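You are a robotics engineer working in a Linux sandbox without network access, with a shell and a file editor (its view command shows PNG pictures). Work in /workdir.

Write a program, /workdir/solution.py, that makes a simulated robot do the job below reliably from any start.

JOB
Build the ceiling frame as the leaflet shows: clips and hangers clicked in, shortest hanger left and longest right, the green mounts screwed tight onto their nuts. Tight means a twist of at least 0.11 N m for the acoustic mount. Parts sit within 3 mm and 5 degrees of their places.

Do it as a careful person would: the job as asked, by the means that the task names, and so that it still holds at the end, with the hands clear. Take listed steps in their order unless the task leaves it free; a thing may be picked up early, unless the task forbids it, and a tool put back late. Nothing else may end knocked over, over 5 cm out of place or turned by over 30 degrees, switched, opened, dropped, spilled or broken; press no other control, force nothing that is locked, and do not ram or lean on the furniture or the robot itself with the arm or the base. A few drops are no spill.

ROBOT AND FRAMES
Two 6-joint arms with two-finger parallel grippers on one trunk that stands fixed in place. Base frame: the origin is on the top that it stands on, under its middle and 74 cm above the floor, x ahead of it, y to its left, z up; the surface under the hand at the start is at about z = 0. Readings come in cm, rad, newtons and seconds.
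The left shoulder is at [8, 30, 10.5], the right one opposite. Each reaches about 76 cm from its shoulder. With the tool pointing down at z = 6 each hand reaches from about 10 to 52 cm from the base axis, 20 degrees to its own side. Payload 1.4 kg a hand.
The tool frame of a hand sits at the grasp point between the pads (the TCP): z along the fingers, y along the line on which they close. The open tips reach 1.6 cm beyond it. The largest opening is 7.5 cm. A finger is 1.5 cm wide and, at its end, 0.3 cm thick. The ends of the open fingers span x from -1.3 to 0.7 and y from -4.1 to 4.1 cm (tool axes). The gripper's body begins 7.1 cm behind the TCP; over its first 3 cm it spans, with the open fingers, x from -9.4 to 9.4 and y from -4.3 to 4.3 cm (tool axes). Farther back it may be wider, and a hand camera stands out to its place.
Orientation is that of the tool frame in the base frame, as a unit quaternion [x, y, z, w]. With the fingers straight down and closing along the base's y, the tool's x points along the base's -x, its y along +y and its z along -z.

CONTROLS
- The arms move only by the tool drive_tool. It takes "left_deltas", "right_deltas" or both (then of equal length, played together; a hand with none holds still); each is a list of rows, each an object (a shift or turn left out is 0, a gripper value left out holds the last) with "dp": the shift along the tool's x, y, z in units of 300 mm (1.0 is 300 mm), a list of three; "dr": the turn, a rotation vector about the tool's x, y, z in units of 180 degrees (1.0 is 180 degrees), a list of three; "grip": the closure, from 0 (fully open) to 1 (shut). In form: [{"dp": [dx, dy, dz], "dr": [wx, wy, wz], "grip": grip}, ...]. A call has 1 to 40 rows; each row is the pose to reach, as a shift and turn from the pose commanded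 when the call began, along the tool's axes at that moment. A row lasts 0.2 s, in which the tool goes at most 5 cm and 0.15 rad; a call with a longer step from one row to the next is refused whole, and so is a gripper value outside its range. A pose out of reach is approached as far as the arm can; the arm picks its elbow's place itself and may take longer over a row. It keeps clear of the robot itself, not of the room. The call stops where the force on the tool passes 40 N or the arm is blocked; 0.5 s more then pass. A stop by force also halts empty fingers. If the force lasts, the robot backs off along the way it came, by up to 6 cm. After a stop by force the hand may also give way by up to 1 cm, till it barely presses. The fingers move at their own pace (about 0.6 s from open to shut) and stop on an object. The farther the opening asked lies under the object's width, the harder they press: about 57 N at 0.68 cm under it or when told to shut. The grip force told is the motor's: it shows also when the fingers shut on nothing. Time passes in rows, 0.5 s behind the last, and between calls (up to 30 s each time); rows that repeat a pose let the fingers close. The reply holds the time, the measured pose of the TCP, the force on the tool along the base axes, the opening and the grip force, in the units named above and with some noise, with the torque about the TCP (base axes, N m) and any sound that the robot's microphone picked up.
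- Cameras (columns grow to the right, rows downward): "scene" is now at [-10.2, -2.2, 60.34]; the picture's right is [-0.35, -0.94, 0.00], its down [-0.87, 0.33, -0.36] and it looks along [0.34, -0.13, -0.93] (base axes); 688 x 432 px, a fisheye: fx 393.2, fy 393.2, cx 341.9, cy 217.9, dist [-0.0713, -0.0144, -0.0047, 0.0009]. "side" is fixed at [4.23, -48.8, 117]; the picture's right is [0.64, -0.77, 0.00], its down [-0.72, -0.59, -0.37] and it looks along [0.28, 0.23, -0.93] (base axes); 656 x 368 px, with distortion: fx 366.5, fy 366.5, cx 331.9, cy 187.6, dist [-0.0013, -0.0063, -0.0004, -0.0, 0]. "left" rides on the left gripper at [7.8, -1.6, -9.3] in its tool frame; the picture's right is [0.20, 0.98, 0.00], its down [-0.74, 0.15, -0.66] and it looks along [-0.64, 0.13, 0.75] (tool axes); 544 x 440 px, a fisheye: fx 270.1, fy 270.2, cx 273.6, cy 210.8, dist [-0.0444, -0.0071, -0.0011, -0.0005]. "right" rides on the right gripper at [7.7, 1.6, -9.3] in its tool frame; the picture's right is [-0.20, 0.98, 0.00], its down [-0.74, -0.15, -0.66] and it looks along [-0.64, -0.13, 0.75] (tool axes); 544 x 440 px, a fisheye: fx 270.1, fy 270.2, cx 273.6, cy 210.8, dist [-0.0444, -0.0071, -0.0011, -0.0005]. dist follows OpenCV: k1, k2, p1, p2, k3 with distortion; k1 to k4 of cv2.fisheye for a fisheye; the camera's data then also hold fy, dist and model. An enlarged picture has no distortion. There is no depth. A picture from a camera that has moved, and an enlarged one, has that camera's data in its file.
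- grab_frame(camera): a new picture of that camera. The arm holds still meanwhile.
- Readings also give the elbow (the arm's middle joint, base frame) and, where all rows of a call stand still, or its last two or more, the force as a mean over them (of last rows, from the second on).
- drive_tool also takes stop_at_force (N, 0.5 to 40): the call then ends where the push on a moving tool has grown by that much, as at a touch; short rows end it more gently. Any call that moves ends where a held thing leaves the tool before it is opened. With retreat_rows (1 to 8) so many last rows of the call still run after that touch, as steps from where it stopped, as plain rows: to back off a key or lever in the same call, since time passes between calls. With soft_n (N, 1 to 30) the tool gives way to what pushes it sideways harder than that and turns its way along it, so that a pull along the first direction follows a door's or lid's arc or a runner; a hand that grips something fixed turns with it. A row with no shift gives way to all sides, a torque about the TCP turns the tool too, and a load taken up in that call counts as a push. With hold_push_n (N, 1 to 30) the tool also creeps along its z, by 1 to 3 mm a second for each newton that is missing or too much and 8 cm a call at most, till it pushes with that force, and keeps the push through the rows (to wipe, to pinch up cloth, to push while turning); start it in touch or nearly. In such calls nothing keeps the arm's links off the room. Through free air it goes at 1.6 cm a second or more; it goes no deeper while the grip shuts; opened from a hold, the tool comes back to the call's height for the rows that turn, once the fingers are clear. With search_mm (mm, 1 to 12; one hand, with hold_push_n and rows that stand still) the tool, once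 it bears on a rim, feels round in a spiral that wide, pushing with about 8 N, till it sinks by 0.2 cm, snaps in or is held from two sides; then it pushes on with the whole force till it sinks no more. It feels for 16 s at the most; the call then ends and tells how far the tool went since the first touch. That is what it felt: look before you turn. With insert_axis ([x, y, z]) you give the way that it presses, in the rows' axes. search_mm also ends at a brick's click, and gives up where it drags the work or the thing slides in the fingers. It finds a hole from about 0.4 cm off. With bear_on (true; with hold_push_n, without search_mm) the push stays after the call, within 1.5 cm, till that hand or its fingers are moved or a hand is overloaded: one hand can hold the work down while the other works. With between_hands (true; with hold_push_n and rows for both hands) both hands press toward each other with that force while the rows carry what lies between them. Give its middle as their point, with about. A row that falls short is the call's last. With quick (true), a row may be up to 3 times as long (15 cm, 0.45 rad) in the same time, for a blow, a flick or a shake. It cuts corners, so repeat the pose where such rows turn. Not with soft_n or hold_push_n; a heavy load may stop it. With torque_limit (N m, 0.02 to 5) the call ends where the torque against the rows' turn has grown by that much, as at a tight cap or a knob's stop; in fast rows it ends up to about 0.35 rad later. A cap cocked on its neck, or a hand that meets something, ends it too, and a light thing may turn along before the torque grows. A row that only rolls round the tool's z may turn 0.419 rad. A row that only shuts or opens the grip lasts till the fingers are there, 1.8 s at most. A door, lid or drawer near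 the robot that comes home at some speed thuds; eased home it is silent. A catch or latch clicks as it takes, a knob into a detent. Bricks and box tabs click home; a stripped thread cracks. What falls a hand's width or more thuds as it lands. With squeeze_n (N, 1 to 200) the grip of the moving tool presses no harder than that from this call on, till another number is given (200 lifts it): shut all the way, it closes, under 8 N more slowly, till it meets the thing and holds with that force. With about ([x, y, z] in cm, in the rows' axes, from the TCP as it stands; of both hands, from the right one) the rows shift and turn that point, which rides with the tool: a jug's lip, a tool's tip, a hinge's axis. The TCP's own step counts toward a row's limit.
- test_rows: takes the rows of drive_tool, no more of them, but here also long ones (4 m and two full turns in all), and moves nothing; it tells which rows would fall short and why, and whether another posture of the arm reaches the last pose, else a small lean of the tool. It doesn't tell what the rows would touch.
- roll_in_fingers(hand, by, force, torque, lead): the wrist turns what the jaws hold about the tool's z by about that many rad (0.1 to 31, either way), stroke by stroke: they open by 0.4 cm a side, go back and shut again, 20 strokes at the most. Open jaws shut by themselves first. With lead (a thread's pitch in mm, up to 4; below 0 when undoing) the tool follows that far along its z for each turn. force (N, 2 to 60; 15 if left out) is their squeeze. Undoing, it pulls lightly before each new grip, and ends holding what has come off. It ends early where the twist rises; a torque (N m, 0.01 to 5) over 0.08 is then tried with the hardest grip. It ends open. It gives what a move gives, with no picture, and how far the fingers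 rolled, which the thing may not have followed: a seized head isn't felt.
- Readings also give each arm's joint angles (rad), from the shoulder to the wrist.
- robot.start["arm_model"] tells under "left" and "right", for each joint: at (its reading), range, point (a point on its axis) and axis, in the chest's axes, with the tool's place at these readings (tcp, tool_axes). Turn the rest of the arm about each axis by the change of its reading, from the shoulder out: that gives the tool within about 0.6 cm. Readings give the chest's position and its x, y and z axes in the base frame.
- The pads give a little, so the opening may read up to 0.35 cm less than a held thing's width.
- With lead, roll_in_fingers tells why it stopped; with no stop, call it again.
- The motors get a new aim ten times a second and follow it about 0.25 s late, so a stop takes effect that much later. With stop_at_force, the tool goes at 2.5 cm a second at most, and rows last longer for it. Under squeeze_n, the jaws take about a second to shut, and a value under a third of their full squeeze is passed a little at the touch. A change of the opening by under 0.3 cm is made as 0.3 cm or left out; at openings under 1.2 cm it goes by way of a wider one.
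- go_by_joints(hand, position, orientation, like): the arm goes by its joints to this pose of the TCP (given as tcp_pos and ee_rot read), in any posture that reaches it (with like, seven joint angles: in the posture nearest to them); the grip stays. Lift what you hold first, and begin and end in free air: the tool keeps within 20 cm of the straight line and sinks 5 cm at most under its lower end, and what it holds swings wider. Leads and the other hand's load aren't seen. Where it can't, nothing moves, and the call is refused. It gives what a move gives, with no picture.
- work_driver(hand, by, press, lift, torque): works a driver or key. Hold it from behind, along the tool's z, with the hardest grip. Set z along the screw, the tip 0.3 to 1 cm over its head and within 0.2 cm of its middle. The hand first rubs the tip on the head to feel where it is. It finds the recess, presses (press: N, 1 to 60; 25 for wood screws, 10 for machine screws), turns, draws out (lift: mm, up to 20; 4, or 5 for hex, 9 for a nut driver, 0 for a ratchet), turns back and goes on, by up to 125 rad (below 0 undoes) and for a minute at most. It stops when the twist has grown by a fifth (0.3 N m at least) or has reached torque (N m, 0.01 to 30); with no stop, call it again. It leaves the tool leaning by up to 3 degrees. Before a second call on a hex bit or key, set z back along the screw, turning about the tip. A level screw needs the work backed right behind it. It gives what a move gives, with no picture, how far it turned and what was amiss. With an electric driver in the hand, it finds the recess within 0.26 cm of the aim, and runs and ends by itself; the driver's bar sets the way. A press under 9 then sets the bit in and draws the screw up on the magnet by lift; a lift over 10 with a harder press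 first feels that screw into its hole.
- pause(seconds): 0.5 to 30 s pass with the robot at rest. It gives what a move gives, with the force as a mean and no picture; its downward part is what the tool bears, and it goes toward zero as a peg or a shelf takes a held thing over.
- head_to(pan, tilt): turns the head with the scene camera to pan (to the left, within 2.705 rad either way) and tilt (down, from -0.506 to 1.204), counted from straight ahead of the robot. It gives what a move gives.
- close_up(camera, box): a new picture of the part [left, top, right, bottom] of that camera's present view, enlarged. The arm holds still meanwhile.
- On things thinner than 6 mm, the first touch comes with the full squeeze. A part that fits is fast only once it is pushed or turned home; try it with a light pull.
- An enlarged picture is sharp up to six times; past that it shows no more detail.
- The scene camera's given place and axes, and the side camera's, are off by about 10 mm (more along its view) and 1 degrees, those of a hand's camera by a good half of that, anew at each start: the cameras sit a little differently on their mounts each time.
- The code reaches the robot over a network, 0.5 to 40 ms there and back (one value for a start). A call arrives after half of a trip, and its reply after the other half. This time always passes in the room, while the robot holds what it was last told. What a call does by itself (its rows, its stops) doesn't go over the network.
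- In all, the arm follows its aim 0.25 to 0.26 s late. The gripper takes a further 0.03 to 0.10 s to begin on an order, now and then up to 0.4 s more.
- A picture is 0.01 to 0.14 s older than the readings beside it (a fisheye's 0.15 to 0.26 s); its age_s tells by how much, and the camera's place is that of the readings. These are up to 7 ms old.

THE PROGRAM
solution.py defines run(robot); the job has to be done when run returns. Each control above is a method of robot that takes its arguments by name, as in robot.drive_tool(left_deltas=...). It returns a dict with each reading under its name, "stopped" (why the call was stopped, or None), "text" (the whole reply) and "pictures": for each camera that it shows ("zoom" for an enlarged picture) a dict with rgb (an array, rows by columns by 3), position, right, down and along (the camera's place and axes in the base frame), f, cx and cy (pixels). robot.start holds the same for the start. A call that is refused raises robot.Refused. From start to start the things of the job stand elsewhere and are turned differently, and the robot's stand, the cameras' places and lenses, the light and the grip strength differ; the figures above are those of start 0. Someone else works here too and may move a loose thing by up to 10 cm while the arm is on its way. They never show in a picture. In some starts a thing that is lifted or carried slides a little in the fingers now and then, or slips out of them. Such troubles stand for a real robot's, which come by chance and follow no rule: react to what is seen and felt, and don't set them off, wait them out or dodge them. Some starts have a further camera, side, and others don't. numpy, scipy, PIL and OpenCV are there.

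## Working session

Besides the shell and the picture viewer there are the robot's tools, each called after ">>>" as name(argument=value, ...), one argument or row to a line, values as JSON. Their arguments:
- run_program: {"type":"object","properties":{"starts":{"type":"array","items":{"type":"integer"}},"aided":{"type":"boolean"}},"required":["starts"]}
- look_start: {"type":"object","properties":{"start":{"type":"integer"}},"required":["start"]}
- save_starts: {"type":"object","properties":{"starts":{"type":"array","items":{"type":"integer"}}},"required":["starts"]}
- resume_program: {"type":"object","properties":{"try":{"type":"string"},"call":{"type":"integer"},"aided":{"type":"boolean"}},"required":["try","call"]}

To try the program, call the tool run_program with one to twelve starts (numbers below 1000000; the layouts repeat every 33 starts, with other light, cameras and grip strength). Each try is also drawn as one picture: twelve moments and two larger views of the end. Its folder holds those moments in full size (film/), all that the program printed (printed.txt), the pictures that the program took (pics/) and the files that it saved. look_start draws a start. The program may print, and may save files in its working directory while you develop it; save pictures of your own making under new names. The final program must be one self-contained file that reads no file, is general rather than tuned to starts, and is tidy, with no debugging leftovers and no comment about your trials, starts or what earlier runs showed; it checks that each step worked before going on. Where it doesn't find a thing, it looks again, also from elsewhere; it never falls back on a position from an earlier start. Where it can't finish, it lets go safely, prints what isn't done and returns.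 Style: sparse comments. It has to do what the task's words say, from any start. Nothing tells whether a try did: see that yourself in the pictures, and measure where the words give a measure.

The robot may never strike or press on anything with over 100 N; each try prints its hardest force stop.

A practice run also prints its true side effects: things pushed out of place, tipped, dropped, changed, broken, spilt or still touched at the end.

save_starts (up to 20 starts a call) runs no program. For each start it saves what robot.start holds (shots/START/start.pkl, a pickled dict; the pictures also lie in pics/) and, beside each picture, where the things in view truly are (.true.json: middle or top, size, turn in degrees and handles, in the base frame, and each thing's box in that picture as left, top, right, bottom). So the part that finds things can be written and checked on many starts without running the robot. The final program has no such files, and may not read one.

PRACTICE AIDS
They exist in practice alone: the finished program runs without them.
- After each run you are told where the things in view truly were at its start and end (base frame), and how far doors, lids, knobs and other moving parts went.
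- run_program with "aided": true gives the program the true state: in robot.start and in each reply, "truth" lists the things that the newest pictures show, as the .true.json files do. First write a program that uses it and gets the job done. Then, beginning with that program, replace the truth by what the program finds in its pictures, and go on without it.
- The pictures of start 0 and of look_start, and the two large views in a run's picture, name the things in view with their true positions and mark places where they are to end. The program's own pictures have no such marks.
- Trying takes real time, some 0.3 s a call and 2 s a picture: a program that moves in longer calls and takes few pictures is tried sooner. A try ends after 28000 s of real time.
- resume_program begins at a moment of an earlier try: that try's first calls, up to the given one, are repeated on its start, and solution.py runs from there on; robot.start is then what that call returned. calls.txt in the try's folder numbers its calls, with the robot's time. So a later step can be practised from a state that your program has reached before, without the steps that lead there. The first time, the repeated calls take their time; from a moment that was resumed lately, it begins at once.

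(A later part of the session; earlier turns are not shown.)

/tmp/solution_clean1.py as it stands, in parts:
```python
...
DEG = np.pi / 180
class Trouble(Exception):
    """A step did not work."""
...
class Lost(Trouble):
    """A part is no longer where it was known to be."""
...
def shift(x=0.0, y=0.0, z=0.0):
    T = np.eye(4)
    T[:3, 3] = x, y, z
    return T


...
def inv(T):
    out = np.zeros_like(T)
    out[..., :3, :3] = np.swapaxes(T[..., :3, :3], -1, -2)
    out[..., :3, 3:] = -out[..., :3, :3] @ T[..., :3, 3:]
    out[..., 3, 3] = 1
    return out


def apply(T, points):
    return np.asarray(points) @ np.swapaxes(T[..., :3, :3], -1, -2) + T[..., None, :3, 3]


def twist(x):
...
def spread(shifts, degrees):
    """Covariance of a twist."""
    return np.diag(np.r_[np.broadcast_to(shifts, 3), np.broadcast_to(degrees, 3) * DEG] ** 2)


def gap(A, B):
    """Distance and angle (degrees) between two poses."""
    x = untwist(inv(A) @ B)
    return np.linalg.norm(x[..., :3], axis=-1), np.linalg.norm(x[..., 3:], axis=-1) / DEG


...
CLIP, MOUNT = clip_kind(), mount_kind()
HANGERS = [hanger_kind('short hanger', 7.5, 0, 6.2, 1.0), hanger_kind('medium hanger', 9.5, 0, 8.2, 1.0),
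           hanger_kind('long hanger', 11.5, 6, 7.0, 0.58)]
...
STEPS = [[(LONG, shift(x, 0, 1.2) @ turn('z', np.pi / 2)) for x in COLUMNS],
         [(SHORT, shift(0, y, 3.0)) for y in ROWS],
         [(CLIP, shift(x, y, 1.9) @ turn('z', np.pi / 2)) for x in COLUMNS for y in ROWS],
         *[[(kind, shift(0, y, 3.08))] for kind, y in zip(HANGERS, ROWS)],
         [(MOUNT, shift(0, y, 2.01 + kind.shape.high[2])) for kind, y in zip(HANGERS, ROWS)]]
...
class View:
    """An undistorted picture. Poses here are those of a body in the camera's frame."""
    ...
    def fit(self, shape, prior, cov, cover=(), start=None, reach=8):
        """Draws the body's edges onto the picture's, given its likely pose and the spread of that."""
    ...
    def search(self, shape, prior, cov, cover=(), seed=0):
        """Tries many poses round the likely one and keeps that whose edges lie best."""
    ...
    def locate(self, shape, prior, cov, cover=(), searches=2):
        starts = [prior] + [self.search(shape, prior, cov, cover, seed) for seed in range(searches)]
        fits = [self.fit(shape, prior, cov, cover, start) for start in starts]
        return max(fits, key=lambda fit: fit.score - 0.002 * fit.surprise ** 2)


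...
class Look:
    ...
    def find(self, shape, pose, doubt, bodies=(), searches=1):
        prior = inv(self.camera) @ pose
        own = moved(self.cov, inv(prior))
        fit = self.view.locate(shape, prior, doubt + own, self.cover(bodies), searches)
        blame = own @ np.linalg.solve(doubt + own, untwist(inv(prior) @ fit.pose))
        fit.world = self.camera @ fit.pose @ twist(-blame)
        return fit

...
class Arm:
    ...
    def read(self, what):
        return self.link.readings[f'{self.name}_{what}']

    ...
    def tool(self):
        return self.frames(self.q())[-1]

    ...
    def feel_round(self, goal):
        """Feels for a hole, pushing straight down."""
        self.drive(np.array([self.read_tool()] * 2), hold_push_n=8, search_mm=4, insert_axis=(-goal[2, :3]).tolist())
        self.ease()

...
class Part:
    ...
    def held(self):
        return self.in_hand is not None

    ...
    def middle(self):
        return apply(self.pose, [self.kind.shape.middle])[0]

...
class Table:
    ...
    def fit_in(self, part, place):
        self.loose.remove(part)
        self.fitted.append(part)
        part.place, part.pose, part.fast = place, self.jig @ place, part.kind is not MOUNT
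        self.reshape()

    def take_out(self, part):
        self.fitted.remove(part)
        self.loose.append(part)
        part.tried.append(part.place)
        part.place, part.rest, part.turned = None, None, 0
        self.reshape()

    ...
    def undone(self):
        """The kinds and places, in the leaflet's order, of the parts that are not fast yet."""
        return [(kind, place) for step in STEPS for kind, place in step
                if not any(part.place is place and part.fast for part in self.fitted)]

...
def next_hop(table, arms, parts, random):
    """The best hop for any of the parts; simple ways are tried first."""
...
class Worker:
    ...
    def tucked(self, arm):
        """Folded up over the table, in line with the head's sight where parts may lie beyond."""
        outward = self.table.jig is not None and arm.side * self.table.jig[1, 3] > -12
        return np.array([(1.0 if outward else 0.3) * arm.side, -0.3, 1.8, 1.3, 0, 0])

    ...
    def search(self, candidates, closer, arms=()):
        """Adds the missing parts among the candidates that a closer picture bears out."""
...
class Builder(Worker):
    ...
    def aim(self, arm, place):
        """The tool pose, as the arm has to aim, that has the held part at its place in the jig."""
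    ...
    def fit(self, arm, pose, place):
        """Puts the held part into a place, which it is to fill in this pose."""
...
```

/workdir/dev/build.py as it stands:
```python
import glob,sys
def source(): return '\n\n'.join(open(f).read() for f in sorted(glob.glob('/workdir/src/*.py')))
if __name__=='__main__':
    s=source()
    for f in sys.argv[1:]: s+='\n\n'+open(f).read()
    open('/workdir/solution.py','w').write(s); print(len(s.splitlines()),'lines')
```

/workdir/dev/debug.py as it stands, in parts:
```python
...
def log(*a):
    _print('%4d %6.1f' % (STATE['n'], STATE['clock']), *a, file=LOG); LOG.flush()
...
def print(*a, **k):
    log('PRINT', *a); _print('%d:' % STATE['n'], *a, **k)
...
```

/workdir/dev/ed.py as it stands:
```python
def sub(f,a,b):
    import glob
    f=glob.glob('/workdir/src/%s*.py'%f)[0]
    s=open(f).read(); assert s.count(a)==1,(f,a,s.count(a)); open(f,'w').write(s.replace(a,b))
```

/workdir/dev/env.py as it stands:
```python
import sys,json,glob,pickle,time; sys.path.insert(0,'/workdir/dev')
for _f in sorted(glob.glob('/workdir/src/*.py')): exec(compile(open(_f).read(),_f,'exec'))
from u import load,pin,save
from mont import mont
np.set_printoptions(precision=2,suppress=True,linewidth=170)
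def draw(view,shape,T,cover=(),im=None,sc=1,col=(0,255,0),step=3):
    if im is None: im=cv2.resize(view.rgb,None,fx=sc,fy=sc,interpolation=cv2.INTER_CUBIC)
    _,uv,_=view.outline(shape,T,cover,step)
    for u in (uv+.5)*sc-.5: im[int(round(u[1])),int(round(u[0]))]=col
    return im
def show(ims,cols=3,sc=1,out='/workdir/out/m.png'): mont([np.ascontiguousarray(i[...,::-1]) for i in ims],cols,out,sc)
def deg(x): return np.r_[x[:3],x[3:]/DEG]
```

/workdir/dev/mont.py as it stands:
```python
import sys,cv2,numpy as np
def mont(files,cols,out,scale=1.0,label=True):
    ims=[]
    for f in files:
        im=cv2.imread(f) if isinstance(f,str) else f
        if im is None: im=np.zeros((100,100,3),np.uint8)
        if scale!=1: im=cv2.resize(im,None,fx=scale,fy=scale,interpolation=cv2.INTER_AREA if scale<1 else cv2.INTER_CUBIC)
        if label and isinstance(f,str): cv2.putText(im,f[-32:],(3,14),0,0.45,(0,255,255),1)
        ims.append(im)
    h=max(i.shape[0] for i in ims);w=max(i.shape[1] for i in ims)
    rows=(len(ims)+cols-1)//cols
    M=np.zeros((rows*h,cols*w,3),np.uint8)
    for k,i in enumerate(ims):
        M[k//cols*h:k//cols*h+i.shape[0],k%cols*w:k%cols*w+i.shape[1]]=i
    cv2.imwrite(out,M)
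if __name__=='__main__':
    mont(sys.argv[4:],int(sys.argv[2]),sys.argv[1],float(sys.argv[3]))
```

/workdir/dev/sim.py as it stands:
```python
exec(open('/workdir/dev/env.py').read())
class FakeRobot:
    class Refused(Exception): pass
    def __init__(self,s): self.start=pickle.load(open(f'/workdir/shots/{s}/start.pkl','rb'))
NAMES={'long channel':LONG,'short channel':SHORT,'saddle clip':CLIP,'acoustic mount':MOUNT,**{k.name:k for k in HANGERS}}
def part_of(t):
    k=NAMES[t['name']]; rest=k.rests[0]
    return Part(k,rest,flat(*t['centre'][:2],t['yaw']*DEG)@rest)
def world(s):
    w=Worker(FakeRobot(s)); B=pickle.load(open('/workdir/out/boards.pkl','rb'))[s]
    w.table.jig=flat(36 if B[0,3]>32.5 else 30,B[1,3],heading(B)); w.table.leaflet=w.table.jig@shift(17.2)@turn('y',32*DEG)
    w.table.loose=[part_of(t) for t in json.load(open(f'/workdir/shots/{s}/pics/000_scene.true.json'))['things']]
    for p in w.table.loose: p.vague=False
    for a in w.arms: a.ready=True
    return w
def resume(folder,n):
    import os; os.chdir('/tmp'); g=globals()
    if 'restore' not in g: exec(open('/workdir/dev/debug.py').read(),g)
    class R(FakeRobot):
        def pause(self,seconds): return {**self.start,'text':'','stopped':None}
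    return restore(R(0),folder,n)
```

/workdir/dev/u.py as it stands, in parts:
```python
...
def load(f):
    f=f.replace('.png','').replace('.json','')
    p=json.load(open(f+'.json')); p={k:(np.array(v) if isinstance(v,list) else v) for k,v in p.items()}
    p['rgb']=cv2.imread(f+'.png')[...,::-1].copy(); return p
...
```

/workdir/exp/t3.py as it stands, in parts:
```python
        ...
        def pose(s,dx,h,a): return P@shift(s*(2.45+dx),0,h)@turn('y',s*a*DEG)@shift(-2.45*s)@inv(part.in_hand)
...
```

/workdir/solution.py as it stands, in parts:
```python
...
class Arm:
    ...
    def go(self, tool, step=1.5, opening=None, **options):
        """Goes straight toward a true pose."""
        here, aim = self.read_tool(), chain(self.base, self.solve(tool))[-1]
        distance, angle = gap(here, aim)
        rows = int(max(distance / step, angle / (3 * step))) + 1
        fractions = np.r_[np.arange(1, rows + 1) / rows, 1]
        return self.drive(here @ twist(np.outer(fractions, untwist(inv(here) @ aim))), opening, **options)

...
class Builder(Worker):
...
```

View /workdir/out/m.png

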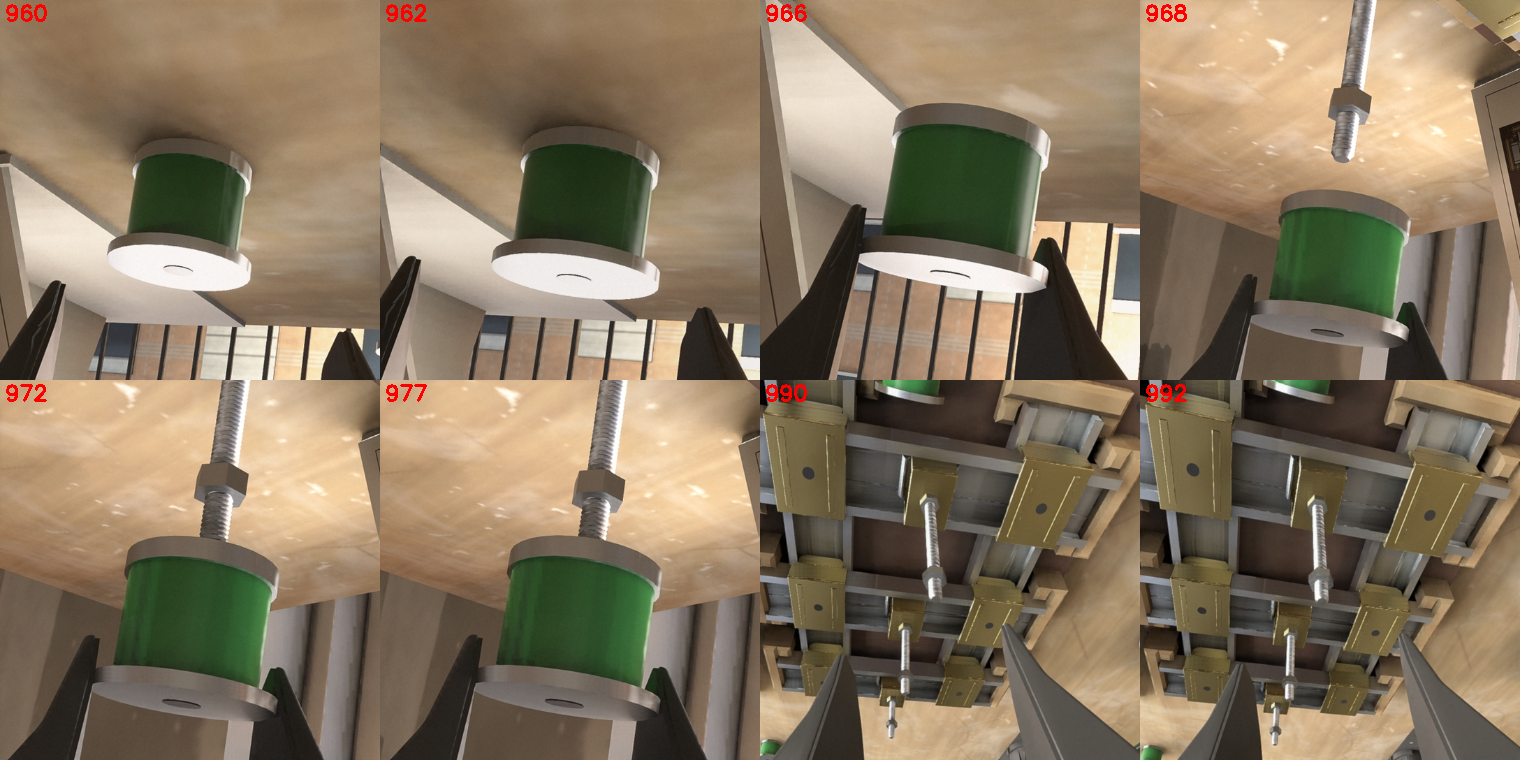

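```bash
cd /workdir && sed -n 1,172p src/20_vision.py; for n in 968 972 977 990; do cat runs/052_start341/pics/${n}_zoom.json; echo; done
```

```text
# ---------------------------------------------------------------- vision

class View:
    """An undistorted picture. Poses here are those of a body in the camera's frame."""

    def __init__(self, picture):
        self.rgb = picture['rgb']
        self.f = picture['f']
        self.centre = np.array([picture['cx'], picture['cy']])
        self.given = camera_pose(picture)
        self.log = cv2.GaussianBlur(np.log(self.rgb.astype('f4') + 25), (0, 0), 0.8)
        self.edges = self.field = None

    def pixels(self, Q):
        return Q[..., :2] / np.maximum(Q[..., 2:], 0.1) * self.f + self.centre

    def inside(self, uv, margin=3):
        return ((uv > margin) & (uv < np.array(self.rgb.shape[1::-1]) - 1 - margin)).all(-1)

    def on_plane(self, camera, uv, z):
        rays = np.c_[(uv - self.centre) / self.f, np.ones(len(uv))] @ camera[:3, :3].T
        return camera[:2, 3] + rays[:, :2] * ((z - camera[2, 3]) / np.minimum(rays[:, 2:], -1e-3))

    def edge_pixels(self):
        """Pixels on edges, and the direction across each."""
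        if self.edges is None:
            gx, gy = slopes(self.log)
            a, b, c = (gx * gx).sum(2), (gy * gy).sum(2), (gx * gy).sum(2)
            angle = 0.5 * np.arctan2(2 * c, a - b)
            size = 1000 * np.sqrt(0.5 * (a + b + np.hypot(a - b, 2 * c)))
            found = cv2.Canny((size * np.cos(angle)).astype('i2'), (size * np.sin(angle)).astype('i2'),
                              50, 90, L2gradient=True)
            v, u = np.nonzero(found)
            self.edges = np.c_[u, v], angle[v, u]
        return self.edges

    def distances(self):
        if self.field is None:
            uv, angle = self.edge_pixels()
            self.field = edge_distances(uv[:, ::-1], angle, self.rgb.shape[:2])
        return self.field

    def disregard(self, shape, T):
        """Forgets the edge pixels that lie along a body's edges."""
        _, known, across = self.outline(shape, T, step=1.5)
        far = edge_distances(np.round(known[:, ::-1]).astype(int), np.arctan2(across[:, 1], across[:, 0]),
                             self.rgb.shape[:2])
        uv, angle = self.edge_pixels()
        keep = far[sector_of(angle), uv[:, 1], uv[:, 0]] > 2.5
        self.edges, self.field = (uv[keep], angle[keep]), None

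    def beside(self, cover, margin=5):
        """Which pixels lie neither on nor behind bodies."""
        mask = np.zeros(self.rgb.shape[:2], 'u1')
        for shape, T, _ in cover:
            for solid in shape.placed(T):
                corners = self.pixels(solid.reshape(-1, 3)).clip(-9999, 9999).astype('i4')
                if solid[..., 2].min() > 1:
                    cv2.fillConvexPoly(mask, cv2.convexHull(corners), 1)
        return cv2.dilate(mask, np.ones((margin, margin))) == 0

    def blank(self, cover):
        uv, angle = self.edge_pixels()
        keep = self.beside(cover)[uv[:, 1], uv[:, 0]]
        self.edges, self.field = (uv[keep], angle[keep]), None

    def drop_grain(self):
        """Forgets the edge pixels that do not stand out from their surroundings."""
        steep = np.clip(500 * self.steepness(), 0, 255).astype('u1')
        uv, angle = self.edge_pixels()
        keep = (steep > 2.5 * np.minimum(cv2.medianBlur(steep, 31), 50))[uv[:, 1], uv[:, 0]]
        self.edges, self.field = (uv[keep], angle[keep]), None

    def steepness(self):
        return np.linalg.norm(np.dstack(slopes(self.log)), axis=2)

    def novelty(self, earlier):
        """How much of an edge each pixel is on that an earlier picture from the same place does not have."""
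        u, v = np.meshgrid(*map(np.arange, self.rgb.shape[1::-1]))
        rays = np.dstack([u - self.centre[0], v - self.centre[1], np.full(u.shape, self.f)])
        at = earlier.pixels(rays @ self.given[:3, :3].T @ earlier.given[:3, :3]).astype('f4')
        old = cv2.remap(earlier.steepness(), at[..., 0], at[..., 1], cv2.INTER_LINEAR, borderMode=cv2.BORDER_REPLICATE)
        return np.clip(self.steepness() - 1.5 * cv2.dilate(old, None) - 0.04, 0, 0.3)

    def outline(self, shape, T, cover=(), step=6):
        """The body's visible edge points, their pixels and the picture's direction across them."""
        edge, fraction = shape.edge_points(inv(T)[:3, 3], step / self.f)
        Q = apply(T, shape.at(edge, fraction))
        keep = (Q[:, 2] > 1) & self.inside(self.pixels(Q))
        for other, place, slack in list(cover) + [(shape, T, 0)]:
            back = inv(place)
            keep[keep] = ~other.hides(back[:3, 3], apply(back, Q[keep]), slack)
        edge, fraction = edge[keep], fraction[keep]
        uv = self.pixels(Q[keep])
        along = self.pixels(apply(T, shape.at(edge, fraction + 1e-3))) - uv
        along /= np.linalg.norm(along, axis=1, keepdims=True) + 1e-12
        return shape.at(edge, fraction), uv, along[:, ::-1] * [1, -1]

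    def hits(self, shape, T, cover):
        """For the body's visible edge points, a quarter of a cm apart, whether a remembered edge runs there."""
        _, uv, across = self.outline(shape, T, cover, 0.25 * self.f / T[2, 3])
        u, v = np.round(uv).astype(int).T
        return self.distances()[sector_of(np.arctan2(across[:, 1], across[:, 0])), v, u] < 2.5

    def crossings(self, uv, across, reach):
        """Offsets and weights of the strongest edges along short lines through uv."""
        steps = np.arange(-reach - 2, reach + 3)
        profile = 0
        for side in (-2, 0, 2):
            at = ((uv + side * across[:, ::-1] * [1, -1])[:, None] + steps[:, None] * across[:, None]).astype('f4')
            profile += cv2.remap(self.log, at[..., 0], at[..., 1], cv2.INTER_LINEAR,
                                 borderMode=cv2.BORDER_REPLICATE) / 3
        slope = np.linalg.norm(profile[:, 2:] - profile[:, :-2], axis=2)
        a, b, c = slope[:, :-2], slope[:, 1:-1], slope[:, 2:]
        strength = np.where((b >= a) & (b > c), b, 0)
        offset = steps[2:-2] + 0.5 * (a - c) / np.minimum(a - 2 * b + c, -1e-6)
        best = np.argsort(-strength, 1)[:, :6]
        strength = np.take_along_axis(strength, best, 1)
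        return np.take_along_axis(offset, best, 1), (strength / (strength + 0.08)) ** 2

    def fit(self, shape, prior, cov, cover=(), start=None, reach=8):
        """Draws the body's edges onto the picture's, given its likely pose and the spread of that."""
        T = prior if start is None else start
        stiffness = np.linalg.inv(cov)
        for reach in (reach, max(reach // 2, 4), 3):
            points, uv, across = self.outline(shape, T, cover)
            if len(points) < 12:
                return Fit(prior, np.zeros((6, 6)))
            offsets, strengths = self.crossings(uv, across, reach)
            for width in np.geomspace(reach / 2, max(reach / 6, 0.8), 6):
                Q = apply(T, points)
                errors = offsets - ((self.pixels(Q) - uv) * across).sum(1)[:, None]
                votes = strengths * np.exp(-0.5 * (errors / width) ** 2)
                total = votes.sum(1)
                weight = total / (total + 0.15) * np.minimum(2 * total, 1)
                error = (votes * errors).sum(1) / (total + 1e-9)
                g = np.c_[across, -(across * Q[:, :2]).sum(1) / Q[:, 2]] * (self.f / Q[:, 2:]) @ T[:3, :3]
                J = np.c_[g, np.cross(points, g)]
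                weighted = J.T * weight / max(1.2, width) ** 2
                away = untwist(inv(prior) @ T)
                T = T @ twist(np.linalg.solve(weighted @ J + stiffness, weighted @ error - stiffness @ away))
        marks = shape.telltale(*points.T)
        return Fit(T, weighted @ J, len(points), np.average(weight, weights=shape.emphasis(points)),
                   np.average(weight, weights=(marks == 0) + 1e-3), marks @ (weight - 0.25),
                   np.sqrt(away @ stiffness @ away))

    def search(self, shape, prior, cov, cover=(), seed=0):
        """Tries many poses round the likely one and keeps that whose edges lie best."""
        points, _, across = self.outline(shape, prior, cover)
        if len(points) < 12:
            return prior
        random = np.random.default_rng(seed)
        some = np.argsort(random.random(len(points)) / shape.emphasis(points))[:200]
        points, emphasis = points[some].astype('f4'), shape.emphasis(points[some])
        sector = sector_of(np.arctan2(across[some, 1], across[some, 0]))
        root = np.linalg.cholesky(cov).T
        tries = random.normal(size=(2000, 6))
        for width, keep, jitter in ((8, 80, .4), (6, 50, .25), (4, 30, .15), (3, 20, .08), (2, 1, 0)):
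            uv = self.pixels(apply((prior @ twist(tries @ root)).astype('f4'), points))
            u, v = np.clip(uv + 0.5, 0, np.array(self.rgb.shape[1::-1]) - 1).astype(int).transpose(2, 0, 1)
            score = np.where(self.inside(uv, 0), np.exp(-self.distances()[sector, v, u] / width), 0.25)
            score = score @ emphasis / emphasis.sum()
            tries = tries[np.argsort(0.002 * (tries ** 2).sum(1) - score)[:keep]]
            tries = np.vstack([tries, np.repeat(tries, 800 // keep, 0)
                               + jitter * random.normal(size=(800 // keep * keep, 6))])
        return prior @ twist(tries[0] @ root)

    def locate(self, shape, prior, cov, cover=(), searches=2):
        starts = [prior] + [self.search(shape, prior, cov, cover, seed) for seed in range(searches)]
        fits = [self.fit(shape, prior, cov, cover, start) for start in starts]
        return max(fits, key=lambda fit: fit.score - 0.002 * fit.surprise ** 2)

{"position": [24.33, -1.72, 22.02], "right": [0.7893, 0.5966, -0.1455], "down": [0.2133, -0.044, 0.976], "along": [0.5759, -0.8014, -0.162], "f": 808.6, "cx": 262.9, "cy": 465.0, "age_s": 0.213}
{"position": [24.38, -2.32, 20.77], "right": [0.7879, 0.5985, -0.145], "down": [0.221, -0.055, 0.9737], "along": [0.5748, -0.7992, -0.1756], "f": 947.3, "cx": 253.8, "cy": 449.8, "age_s": 0.231}
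{"position": [24.35, -2.05, 20.81], "right": [0.7902, 0.5966, -0.1401], "down": [0.2174, -0.059, 0.9743], "along": [0.5731, -0.8003, -0.1763], "f": 948.1, "cx": 257.9, "cy": 449.7, "age_s": 0.21}
{"position": [33.0, -22.78, 27.59], "right": [-0.9876, -0.1544, -0.0284], "down": [-0.111, 0.5591, 0.8216], "along": [-0.1111, 0.8145, -0.5694], "f": 520.3, "cx": 226.8, "cy": 416.3, "age_s": 0.229}
```

```bash
cd /workdir && cat > /tmp/t341.py <<'E'
exec(open('/workdir/dev/env.py').read())
ims=[]
for n in (968,972,977):
    p=json.load(open(f'/workdir/runs/052_start341/pics/{n}_zoom.json')); p['rgb']=cv2.imread(f'/workdir/runs/052_start341/pics/{n}_zoom.png')[...,::-1].copy()
    v=View(p); cam=v.given
    H=shift(31,-12.5,3.08)
    z={968:1.5+1.0,972:1.5,977:1.5}[n]
    fm=max((v.locate(MOUNT.shape,inv(cam)@shift(31,-12.5,13.5+z)@twist(np.r_[d,0,0,0]),spread(1,(4,4,.01)),(),6) for d in np.random.default_rng(0).normal(size=(8,3))),key=lambda f:f.score)
    cover=[(MOUNT.shape,fm.pose,0.1)]
    fh=max((v.locate(HANGERS[2].shape,inv(cam)@H@twist(np.r_[d,0,0,0]),spread(1,(2,2,4)),cover,6) for d in np.random.default_rng(0).normal(size=(8,3))),key=lambda f:f.score)
    tip=apply(fh.pose,[(0,0,11.5)])[0]; bottom=fm.pose[:3,3]
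    print(n,'scores',round(fm.score,2),round(fh.score,2),fh.count,'tip in cam',tip,'mount bottom in cam',bottom,'world diff',cam[:3,:3]@(bottom-tip),'mount z',(cam@fm.pose)[:3,2],'rod z',(cam@fh.pose)[:3,2],'tip world',apply(cam,[tip])[0])
    im=draw(v,MOUNT.shape,fm.pose); ims.append(cv2.resize(draw(v,HANGERS[2].shape,fh.pose,cover,im,col=(255,0,0)),(500,500)))
show(ims)
E
python3 /tmp/t341.py
```

```text
968 scores 0.51 0.48 111 tip in cam [ 0.42 -3.94 13.43] mount bottom in cam [ 0.5  -2.66 13.79] world diff [ 0.54 -0.3   1.18] mount z [-0.   -0.01  1.  ] rod z [-0.    0.01  1.  ] tip world [ 31.56 -12.05  15.94]
972 scores 0.49 0.6 93 tip in cam [ 0.7  -3.09 13.68] mount bottom in cam [ 0.51 -2.65 13.78] world diff [-0.   -0.22  0.44] mount z [ 0.01 -0.02  1.  ] rod z [-0.   -0.02  1.  ] tip world [ 32.11 -12.67  15.25]
977 scores 0.49 0.6 92 tip in cam [ 0.61 -3.04 13.95] mount bottom in cam [ 0.51 -2.66 13.79] world diff [-0.09  0.05  0.41] mount z [ 0.   -0.03  1.  ] rod z [-0.01 -0.01  1.  ] tip world [ 32.16 -12.67  15.3 ]
```

View /workdir/out/m.png

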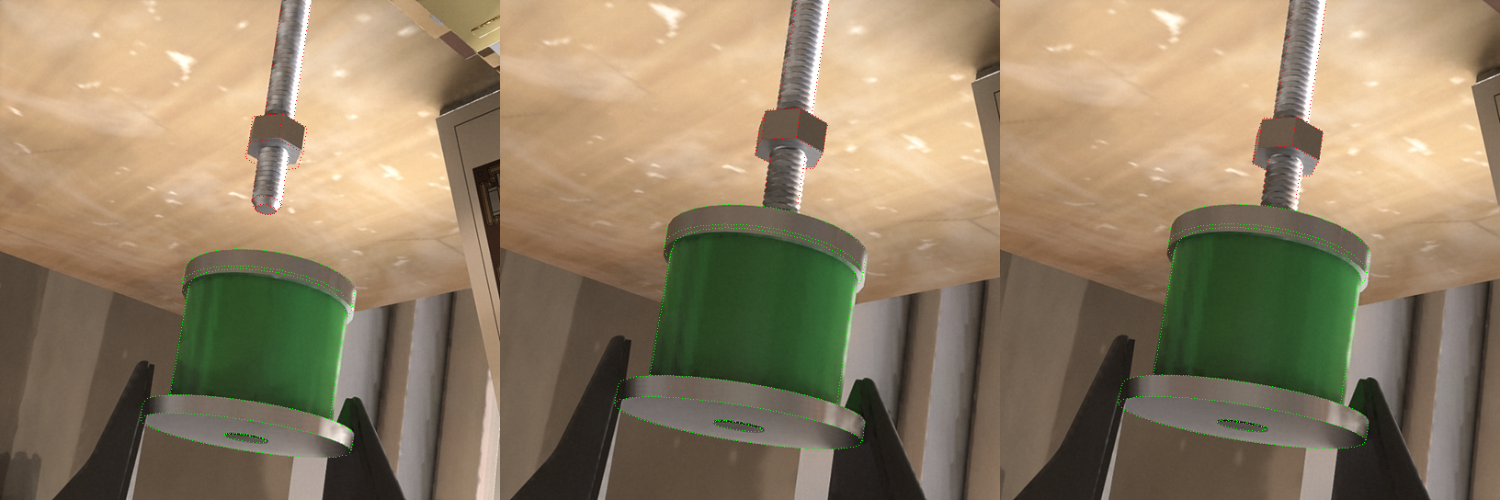

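```bash
cd /workdir && cat > /tmp/ms.py <<'E'
import glob,re,collections,numpy as np
st=collections.defaultdict(lambda:[0,0,0]); sc=[]; fr=[]
for f in sorted(glob.glob('/workdir/runs/04[0-9]_*/log.txt')+glob.glob('/workdir/runs/05[01]_*/log.txt')):
    L=open(f).read().split('\n'); lean=None
    for i,l in enumerate(L):
        m=re.search(r'HOP mount .* lean (\d+) w .*PLACE',l)
        if m: lean=int(m.group(1))
        if re.search(r'> fit (left|right)',l) and lean is not None and 'HOP mount' in ''.join(L[i-3:i]):
            j=i+1
            while j<len(L) and not re.search(r'HOP|> screw|> survey',L[j]): j+=1
            seg='\n'.join(L[i:j]); k=int(round(lean/8)*8)
            st[k][0]+=1; st[k][1]+='search_mm' in seg; st[k][2]+='trouble' in seg
            if 'search_mm' in seg:
                s=[x for x in L[i:j] if 'search_mm' in x][0]; fr.append((f.split('/')[3],s.split()[0],lean,'trouble' in seg,s[s.find(' w '):][:230]))
        if ' MOUNT ' in l:
            m=re.search(r'mount s ([\d.]+)',L[i-1]); 
            if m: sc.append(float(m.group(1)))
for k in sorted(st): print(k,st[k])
print(np.percentile(sc,[0,2,10,50]),len(sc))
for x in fr[-14:]: print(*x)
E
python3 /tmp/ms.py
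```

```text
8 [10, 1, 1]
16 [186, 61, 22]
24 [50, 31, 9]
32 [36, 20, 8]
40 [48, 38, 12]
[0.49 0.53 0.57 0.63] 278
051_start219 1188 16 False  w 3.65 52.1 the right tool went since the first touch: [0.01, -0.01, -0.02]
051_start219 1301 32 False  w 3.62 53.0 the right tool went since the first touch: [0.01, -0.01, -0.99] | stopped in row 2 (right hand): it sank and bears again, or is held from two sides; the commanded pose is now the measured one
051_start219 1417 16 False  w 3.67 52.9 the right tool went since the first touch: [-0.09, 0.05, -0.57] | stopped in row 2 (right hand): it sank and bears again, or is held from two sides; the commanded pose is now the measured one
051_start222 1029 24 False  w 3.64 52.2 the left tool went since the first touch: [0.05, -0.02, -1.0] | stopped in row 2 (left hand): it sank and bears again, or is held from two sides; the commanded pose is now the measured one
051_start222 1143 40 True  w 0.28 51.8 the left tool went since the first touch: [-0.17, -2.5, -0.96] | stopped in row 2 (left hand): the held thing left the tool; the commanded pose is now the measured one
051_start225 1157 16 False  w 3.67 60.0 the right tool went since the first touch: [-0.06, 0.02, -0.58] | stopped in row 2 (right hand): it sank and bears again, or is held from two sides; the commanded pose is now the measured one
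051_start228 1120 16 False  w 3.69 52.6 the left tool went since the first touch: [-0.03, 0.0, -1.02] | stopped in row 2 (left hand): it sank and bears again, or is held from two sides; the commanded pose is now the measured one
051_start228 1247 32 False  w 3.69 52.1 the left tool went since the first touch: [-0.05, 0.06, -1.07] | stopped in row 2 (left hand): it sank and bears again, or is held from two sides; the commanded pose is now the measured one
051_start228 1277 16 False  w 3.69 51.7 the left tool went since the first touch: [-0.06, 0.04, -0.57] | stopped in row 2 (left hand): it sank and bears again, or is held from two sides; the commanded pose is now the measured one
051_start228 1365 40 False  w 3.69 52.1 the left tool went since the first touch: [-0.08, 0.01, -0.59] | stopped in row 2 (left hand): it sank and bears again, or is held from two sides; the commanded pose is now the measured one
051_start233 991 40 False  w 3.64 56.5 the left tool went since the first touch: [0.23, -0.39, -0.72] | stopped in row 2 (left hand): it sank and bears again, or is held from two sides; the commanded pose is now the measured one
051_start233 1171 40 False  w 3.67 57.2 the left tool went since the first touch: [0.23, -0.19, -0.56] | stopped in row 2 (left hand): it sank and bears again, or is held from two sides; the commanded pose is now the measured one
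051_start233 1275 16 True  w 3.66 56.7 the left tool went since the first touch: [-0.01, -0.08, 0.01]
051_start236 1454 16 False  w 3.65 57.4 the left tool went since the first touch: [0.05, -0.02, -0.05]
```

```bash
cd /workdir && python3 - <<'E'
import sys; sys.path.insert(0,'dev')
from ed import sub
sub('10', "range(0, 57, 8), 0.8, final=range(41))", "range(0, 57, 8), 0.8, final=range(25))")
sub('80', """        if kind is MOUNT and (arm.tool() - goal)[2, 3] > 0.7:
            arm.feel_round(goal)
        if (arm.tool() - goal)[2, 3] > (0.7 if kind is MOUNT else 0.45) and self.link.snaps == snaps:
            raise Trouble(f'the {kind.name} does not go in')
""", """        high = (arm.tool() - goal)[2, 3]
        if kind is MOUNT and high > 0.7:
            arm.feel_round(goal)
        if (np.linalg.norm(arm.held_off(self.aim(arm, turned))) > 0.8 if kind is MOUNT
                else high > 0.45 and self.link.snaps == snaps):
            raise Trouble(f'the {kind.name} does not go in')
""")
sub('80', """            off = (arm.tool() @ part.in_hand - goal @ part.in_hand)[:3, 3]
            if np.hypot(*off[:2]) < 0.15 and gap(arm.tool(), goal)[1] < 1.5:
""", """            if np.hypot(*arm.held_off(goal)[:2]) < 0.15 and gap(arm.tool(), goal)[1] < 1.5:
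""")
sub('40', """    def release(self):
""", """    def held_off(self, goal):
        \"\"\"How far the held part is from where it would be with the tool at goal.\"\"\"
        return ((self.tool() - goal) @ self.held.in_hand)[:3, 3]

    def release(self):
""")
sub('80', """        if fit.score < 0.3:
            raise Trouble('the mount is not seen on its rod')
""", """        if fit.score < 0.35:
            self.table.take_out(part, wrong_rod=False)
            raise Lost(part)
""")
sub('50', """    def take_out(self, part):
        self.fitted.remove(part)
        self.loose.append(part)
        part.tried.append(part.place)
""", """    def take_out(self, part, wrong_rod=True):
        self.fitted.remove(part)
        self.loose.append(part)
        part.tried += [part.place] * wrong_rod
""")
E
cat > dev/t_mounts.py <<'E'
exec(open('/workdir/dev/sim.py').read())
for s in map(int,sys.argv[1:]):
    w=world(s); t=w.table; out=[]
    for a in w.arms: a.q=lambda a=a:w.tucked(a)
    for kind,place in t.undone():
        if kind is not MOUNT:
            p=next(p for p in t.loose if p.kind is kind); t.fit_in(p,place)
    start=[(p.pose.copy()) for p in t.loose]
    for part,pose in list(zip(t.loose,start))[:2]:
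        for _,place in STEPS[-1]:
            part.pose=pose; part.tried=[o for _,o in STEPS[-1] if o is not place]; seq=''
            for _ in range(6):
                h=next_hop(t,w.arms,[part],w.random)
                if not h: seq+='FAIL'; break
                T=h.pose@h.grasp.pose; seq+='%s%d'%(h.arm.name[0].upper(),np.arccos(-T[2,2])/DEG+.5)+'r'*h.grasp.rough
                if h.place is not None: break
                part.rest,part.pose=h.rest,h.pose
            out.append(seq)
        part.pose=pose
    print(s,int(t.jig[0,3]),int(t.jig[1,3]),' '.join(out),flush=True)
E
(timeout 560 python3 dev/t_mounts.py $(seq 0 16) > /tmp/a1 & timeout 560 python3 dev/t_mounts.py $(seq 17 32) > /tmp/a2 & wait) 2>&1 | tail; cat /tmp/a1 /tmp/a2
```

```text
0 36 -16 L24 L32R16 L32R16 L24 L16R16 L16R16
1 36 12 L8 L16 L24 L24 L24 L24
2 36 0 L16 L24 L0R16 L16 L24 L0R16
3 36 -11 L24 L16R16 L16R16 L24 L0R16 L0R16
4 36 -16 L32R16 L32R16 L32R16 L40R16 L32R16 L32R16
5 36 24 L8 L16 L16 L49rL8 L49rL16 L49rL16
6 36 -17 L24 L32R16 L32R16 L32R16 L32R16 L32R16
7 36 4 L16 L16 L0R16 L24 L24 L32R16
8 36 23 L8 L16 L16 L48L8 L48L16 L48L16
9 36 -16 L24 R24 R24 L24 L24R16 L24R16
10 36 -15 L24 R24 R24 L24 L24R16 L24R16
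11 30 -1 L8 L16 L16R24 L24 L24 L48R16
12 36 23 L24 L24 L24 L40L8 L40L16 L40L16
13 36 -27 R32R8 R32R16 R32R16 L48R8 L48R16 L48R16
14 36 -8 L16 L16R16 L16R16 L24 L24R16 L24R16
15 36 -16 L40R16 L40R16 L40R16 L24 L8R16 L0R16
16 36 23 L8 L16 L16 L32L8 L32L16 L32L16
17 36 12 L16 L16 L24 L40L8 L40L16 L40L24
18 36 -16 L24 R24 R24 L32R16 L32R16 L32R16
19 36 -26 R16 R16 R16 L32R8 L32R16 L32R16
20 36 -28 R24 R24 R24 L16R8 L16R16 L16R16
21 36 -25 R24 R24 R24 L24R8 L24R16 L24R16
22 36 -6 L16 L24 L16R16 L16 L24 L0R16
23 36 -16 L24 R24 R24 L32R16 L32R16 L32R16
24 36 25 FAIL FAIL FAIL L24 L24 L24
25 36 -6 L16 L24 L8R16 L24 L24 L24R16
26 36 -8 L16 L0R16 L0R16 L24 L32R16 L32R16
27 36 -17 R24 R24 R24 L32R16 L32R16 L32R16
28 36 12 L40L8 L40L16 L40L24 L16 L16 L24
29 30 9 L24 L24 L24 L24 L24 L24
30 36 23 L8 L16 L16 L24 L24 L24
31 36 23 L24 L24 L24 L8 L16 L16
32 36 -6 L24 L32R16 L32R16 L24 L24 L24R16
```

```bash
cd /workdir && cat > /tmp/t24.py <<'E'
exec(open('/workdir/dev/sim.py').read())
w=world(24); t=w.table
for a in w.arms: a.q=lambda a=a:w.tucked(a)
for kind,place in t.undone():
    if kind is not MOUNT:
        p=next(p for p in t.loose if p.kind is kind); t.fit_in(p,place)
print([p.middle() for p in t.loose], t.jig[:3,3])
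h=next_hop(t,w.arms,t.loose[:1],w.random); print(h and h.cost)
o=t.loose.pop(1)
h=next_hop(t,w.arms,t.loose[:1],w.random); print(h and (h.cost,h.arm.name,h.pose[:3,3],h.place is None))
E
python3 /tmp/t24.py; python3 dev/t_plan.py 24; python3 -c "
import json
print([(t['name'],t['centre']) for t in json.load(open('/workdir/shots/24/pics/000_scene.true.json'))['things'] if 'mount' in t['name']])"
```

```text
[array([62.8 , 48.7 ,  1.46]), array([50.4 , 52.8 ,  1.46])] [36.   25.05  0.  ]
None
(np.float64(18.934501622241374), 'left', array([27.19, 67.59,  0.  ]), True)
24 25 cc:L18!1.8 cc:R0L0 cc:R30L6 sh:L16rL52L6 mh:L34R52L12 lh:L4R60L12 mm:L55r(e0.29)L16 [246, 180, 132] 14s
[('acoustic mount', [62.8, 48.7, 1.5]), ('acoustic mount', [50.4, 52.8, 1.5])]
```

```bash
cd /workdir && cat exp/drop.py | head -40; cat > exp/miss.py <<'E'
# ---- practice only: misses the rod once and lets a mount go beside its rod once
MISS = {'n': 0, 'rng': None}
def _rng(self):
    if MISS['rng'] is None: MISS['rng'] = np.random.default_rng(int(abs(self.table.jig[1, 3]) * 1000))
    return MISS['rng']
_line_up = Builder.line_up
def line_up(self, arm, place):
    goal = _line_up(self, arm, place)
    if arm.held.kind is MOUNT:
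        MISS['n'] += 1
        if MISS['n'] == 1:
            a, r = _rng(self).uniform((0, 0.5), (6.28, 2.3))
            print('INJECTED miss %.1f' % r); goal = shift(r * np.cos(a), r * np.sin(a)) @ goal
    return goal
Builder.line_up = line_up
_seat = Builder.seat
def seat(self, arm, turned):
    _seat(self, arm, turned)
    if arm.held.kind is MOUNT and not MISS.get('dropped') and _rng(self).random() < 0.7:
        MISS['dropped'] = True; a = _rng(self).uniform(0, 6.28); print('INJECTED fall')
        arm.go(shift(z=1.8) @ arm.tool(), step=0.5); arm.go(shift(1.6 * np.cos(a), 1.6 * np.sin(a)) @ arm.tool(), step=0.5)
Builder.seat = seat
_held_off = Arm.held_off
def held_off(self, goal):
    r = _held_off(self, goal)
    if sys._getframe(1).f_code.co_name == 'seat': log('SEATED', r)
    return r
Arm.held_off = held_off
E
python3 dev/build.py dev/debug.py exp/miss.py && python3 -c "
import os; os.chdir('/tmp'); exec(open('/workdir/solution.py').read()); print('ok')"
```

```text
# practice only: lets a held part fall over the jig, to exercise the recovery
import os as _os
DROP = {'rng': np.random.default_rng(int(time.time() * 1e6 + _os.getpid()) % 1000000), 'done': {}}
CHANCE = {'long channel': 0.1, 'clip': 0.13, 'short hanger': 0.16, 'mount': 0.13}
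MOST = {'long channel': 1, 'clip': 1, 'short hanger': 1, 'mount': 2}
_drive = Arm.drive
def drive(self, poses, opening=None, origin=None, **options):
    if self.held and opening is None and origin is None and not options and sys._getframe(1).f_code.co_name == 'follow':
        name = self.held.kind.family[0].name
        at = apply(inv(DROP['w'].table.jig), poses[:40, :3, 3])
        over = np.arange(len(at))
        if len(over) and DROP['done'].get(name, 0) < MOST[name] and DROP['rng'].random() < CHANCE[name]:
            DROP['done'][name] = DROP['done'].get(name, 0) + 1
            k = DROP['rng'].choice(over) + 1
            _drive(self, poses[:k])
            print('INJECTED', self.held.kind.name, apply(inv(DROP['w'].table.jig), [self.tool()[:3, 3]])[0].round(0))
            held, self.held = self.held, None
            if len(poses) > k: _drive(self, poses[k:k + 4], 7.5)
            self.grip(7.5); self.link('pause', seconds=1.0); self.held = held
            return _drive(self, np.array([self.read_tool()] * 2), 0)
    return _drive(self, poses, opening, origin, **options)
Arm.drive = drive
def _run(robot):
    builder = DROP['w'] = Builder(robot)
    attempt(builder.build)
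    undone = [kind.name for kind, _ in builder.table.undone()]
    print('Not done: ' + ', '.join(undone) if undone else 'The ceiling frame is built.')
2373 lines
0: ok
```

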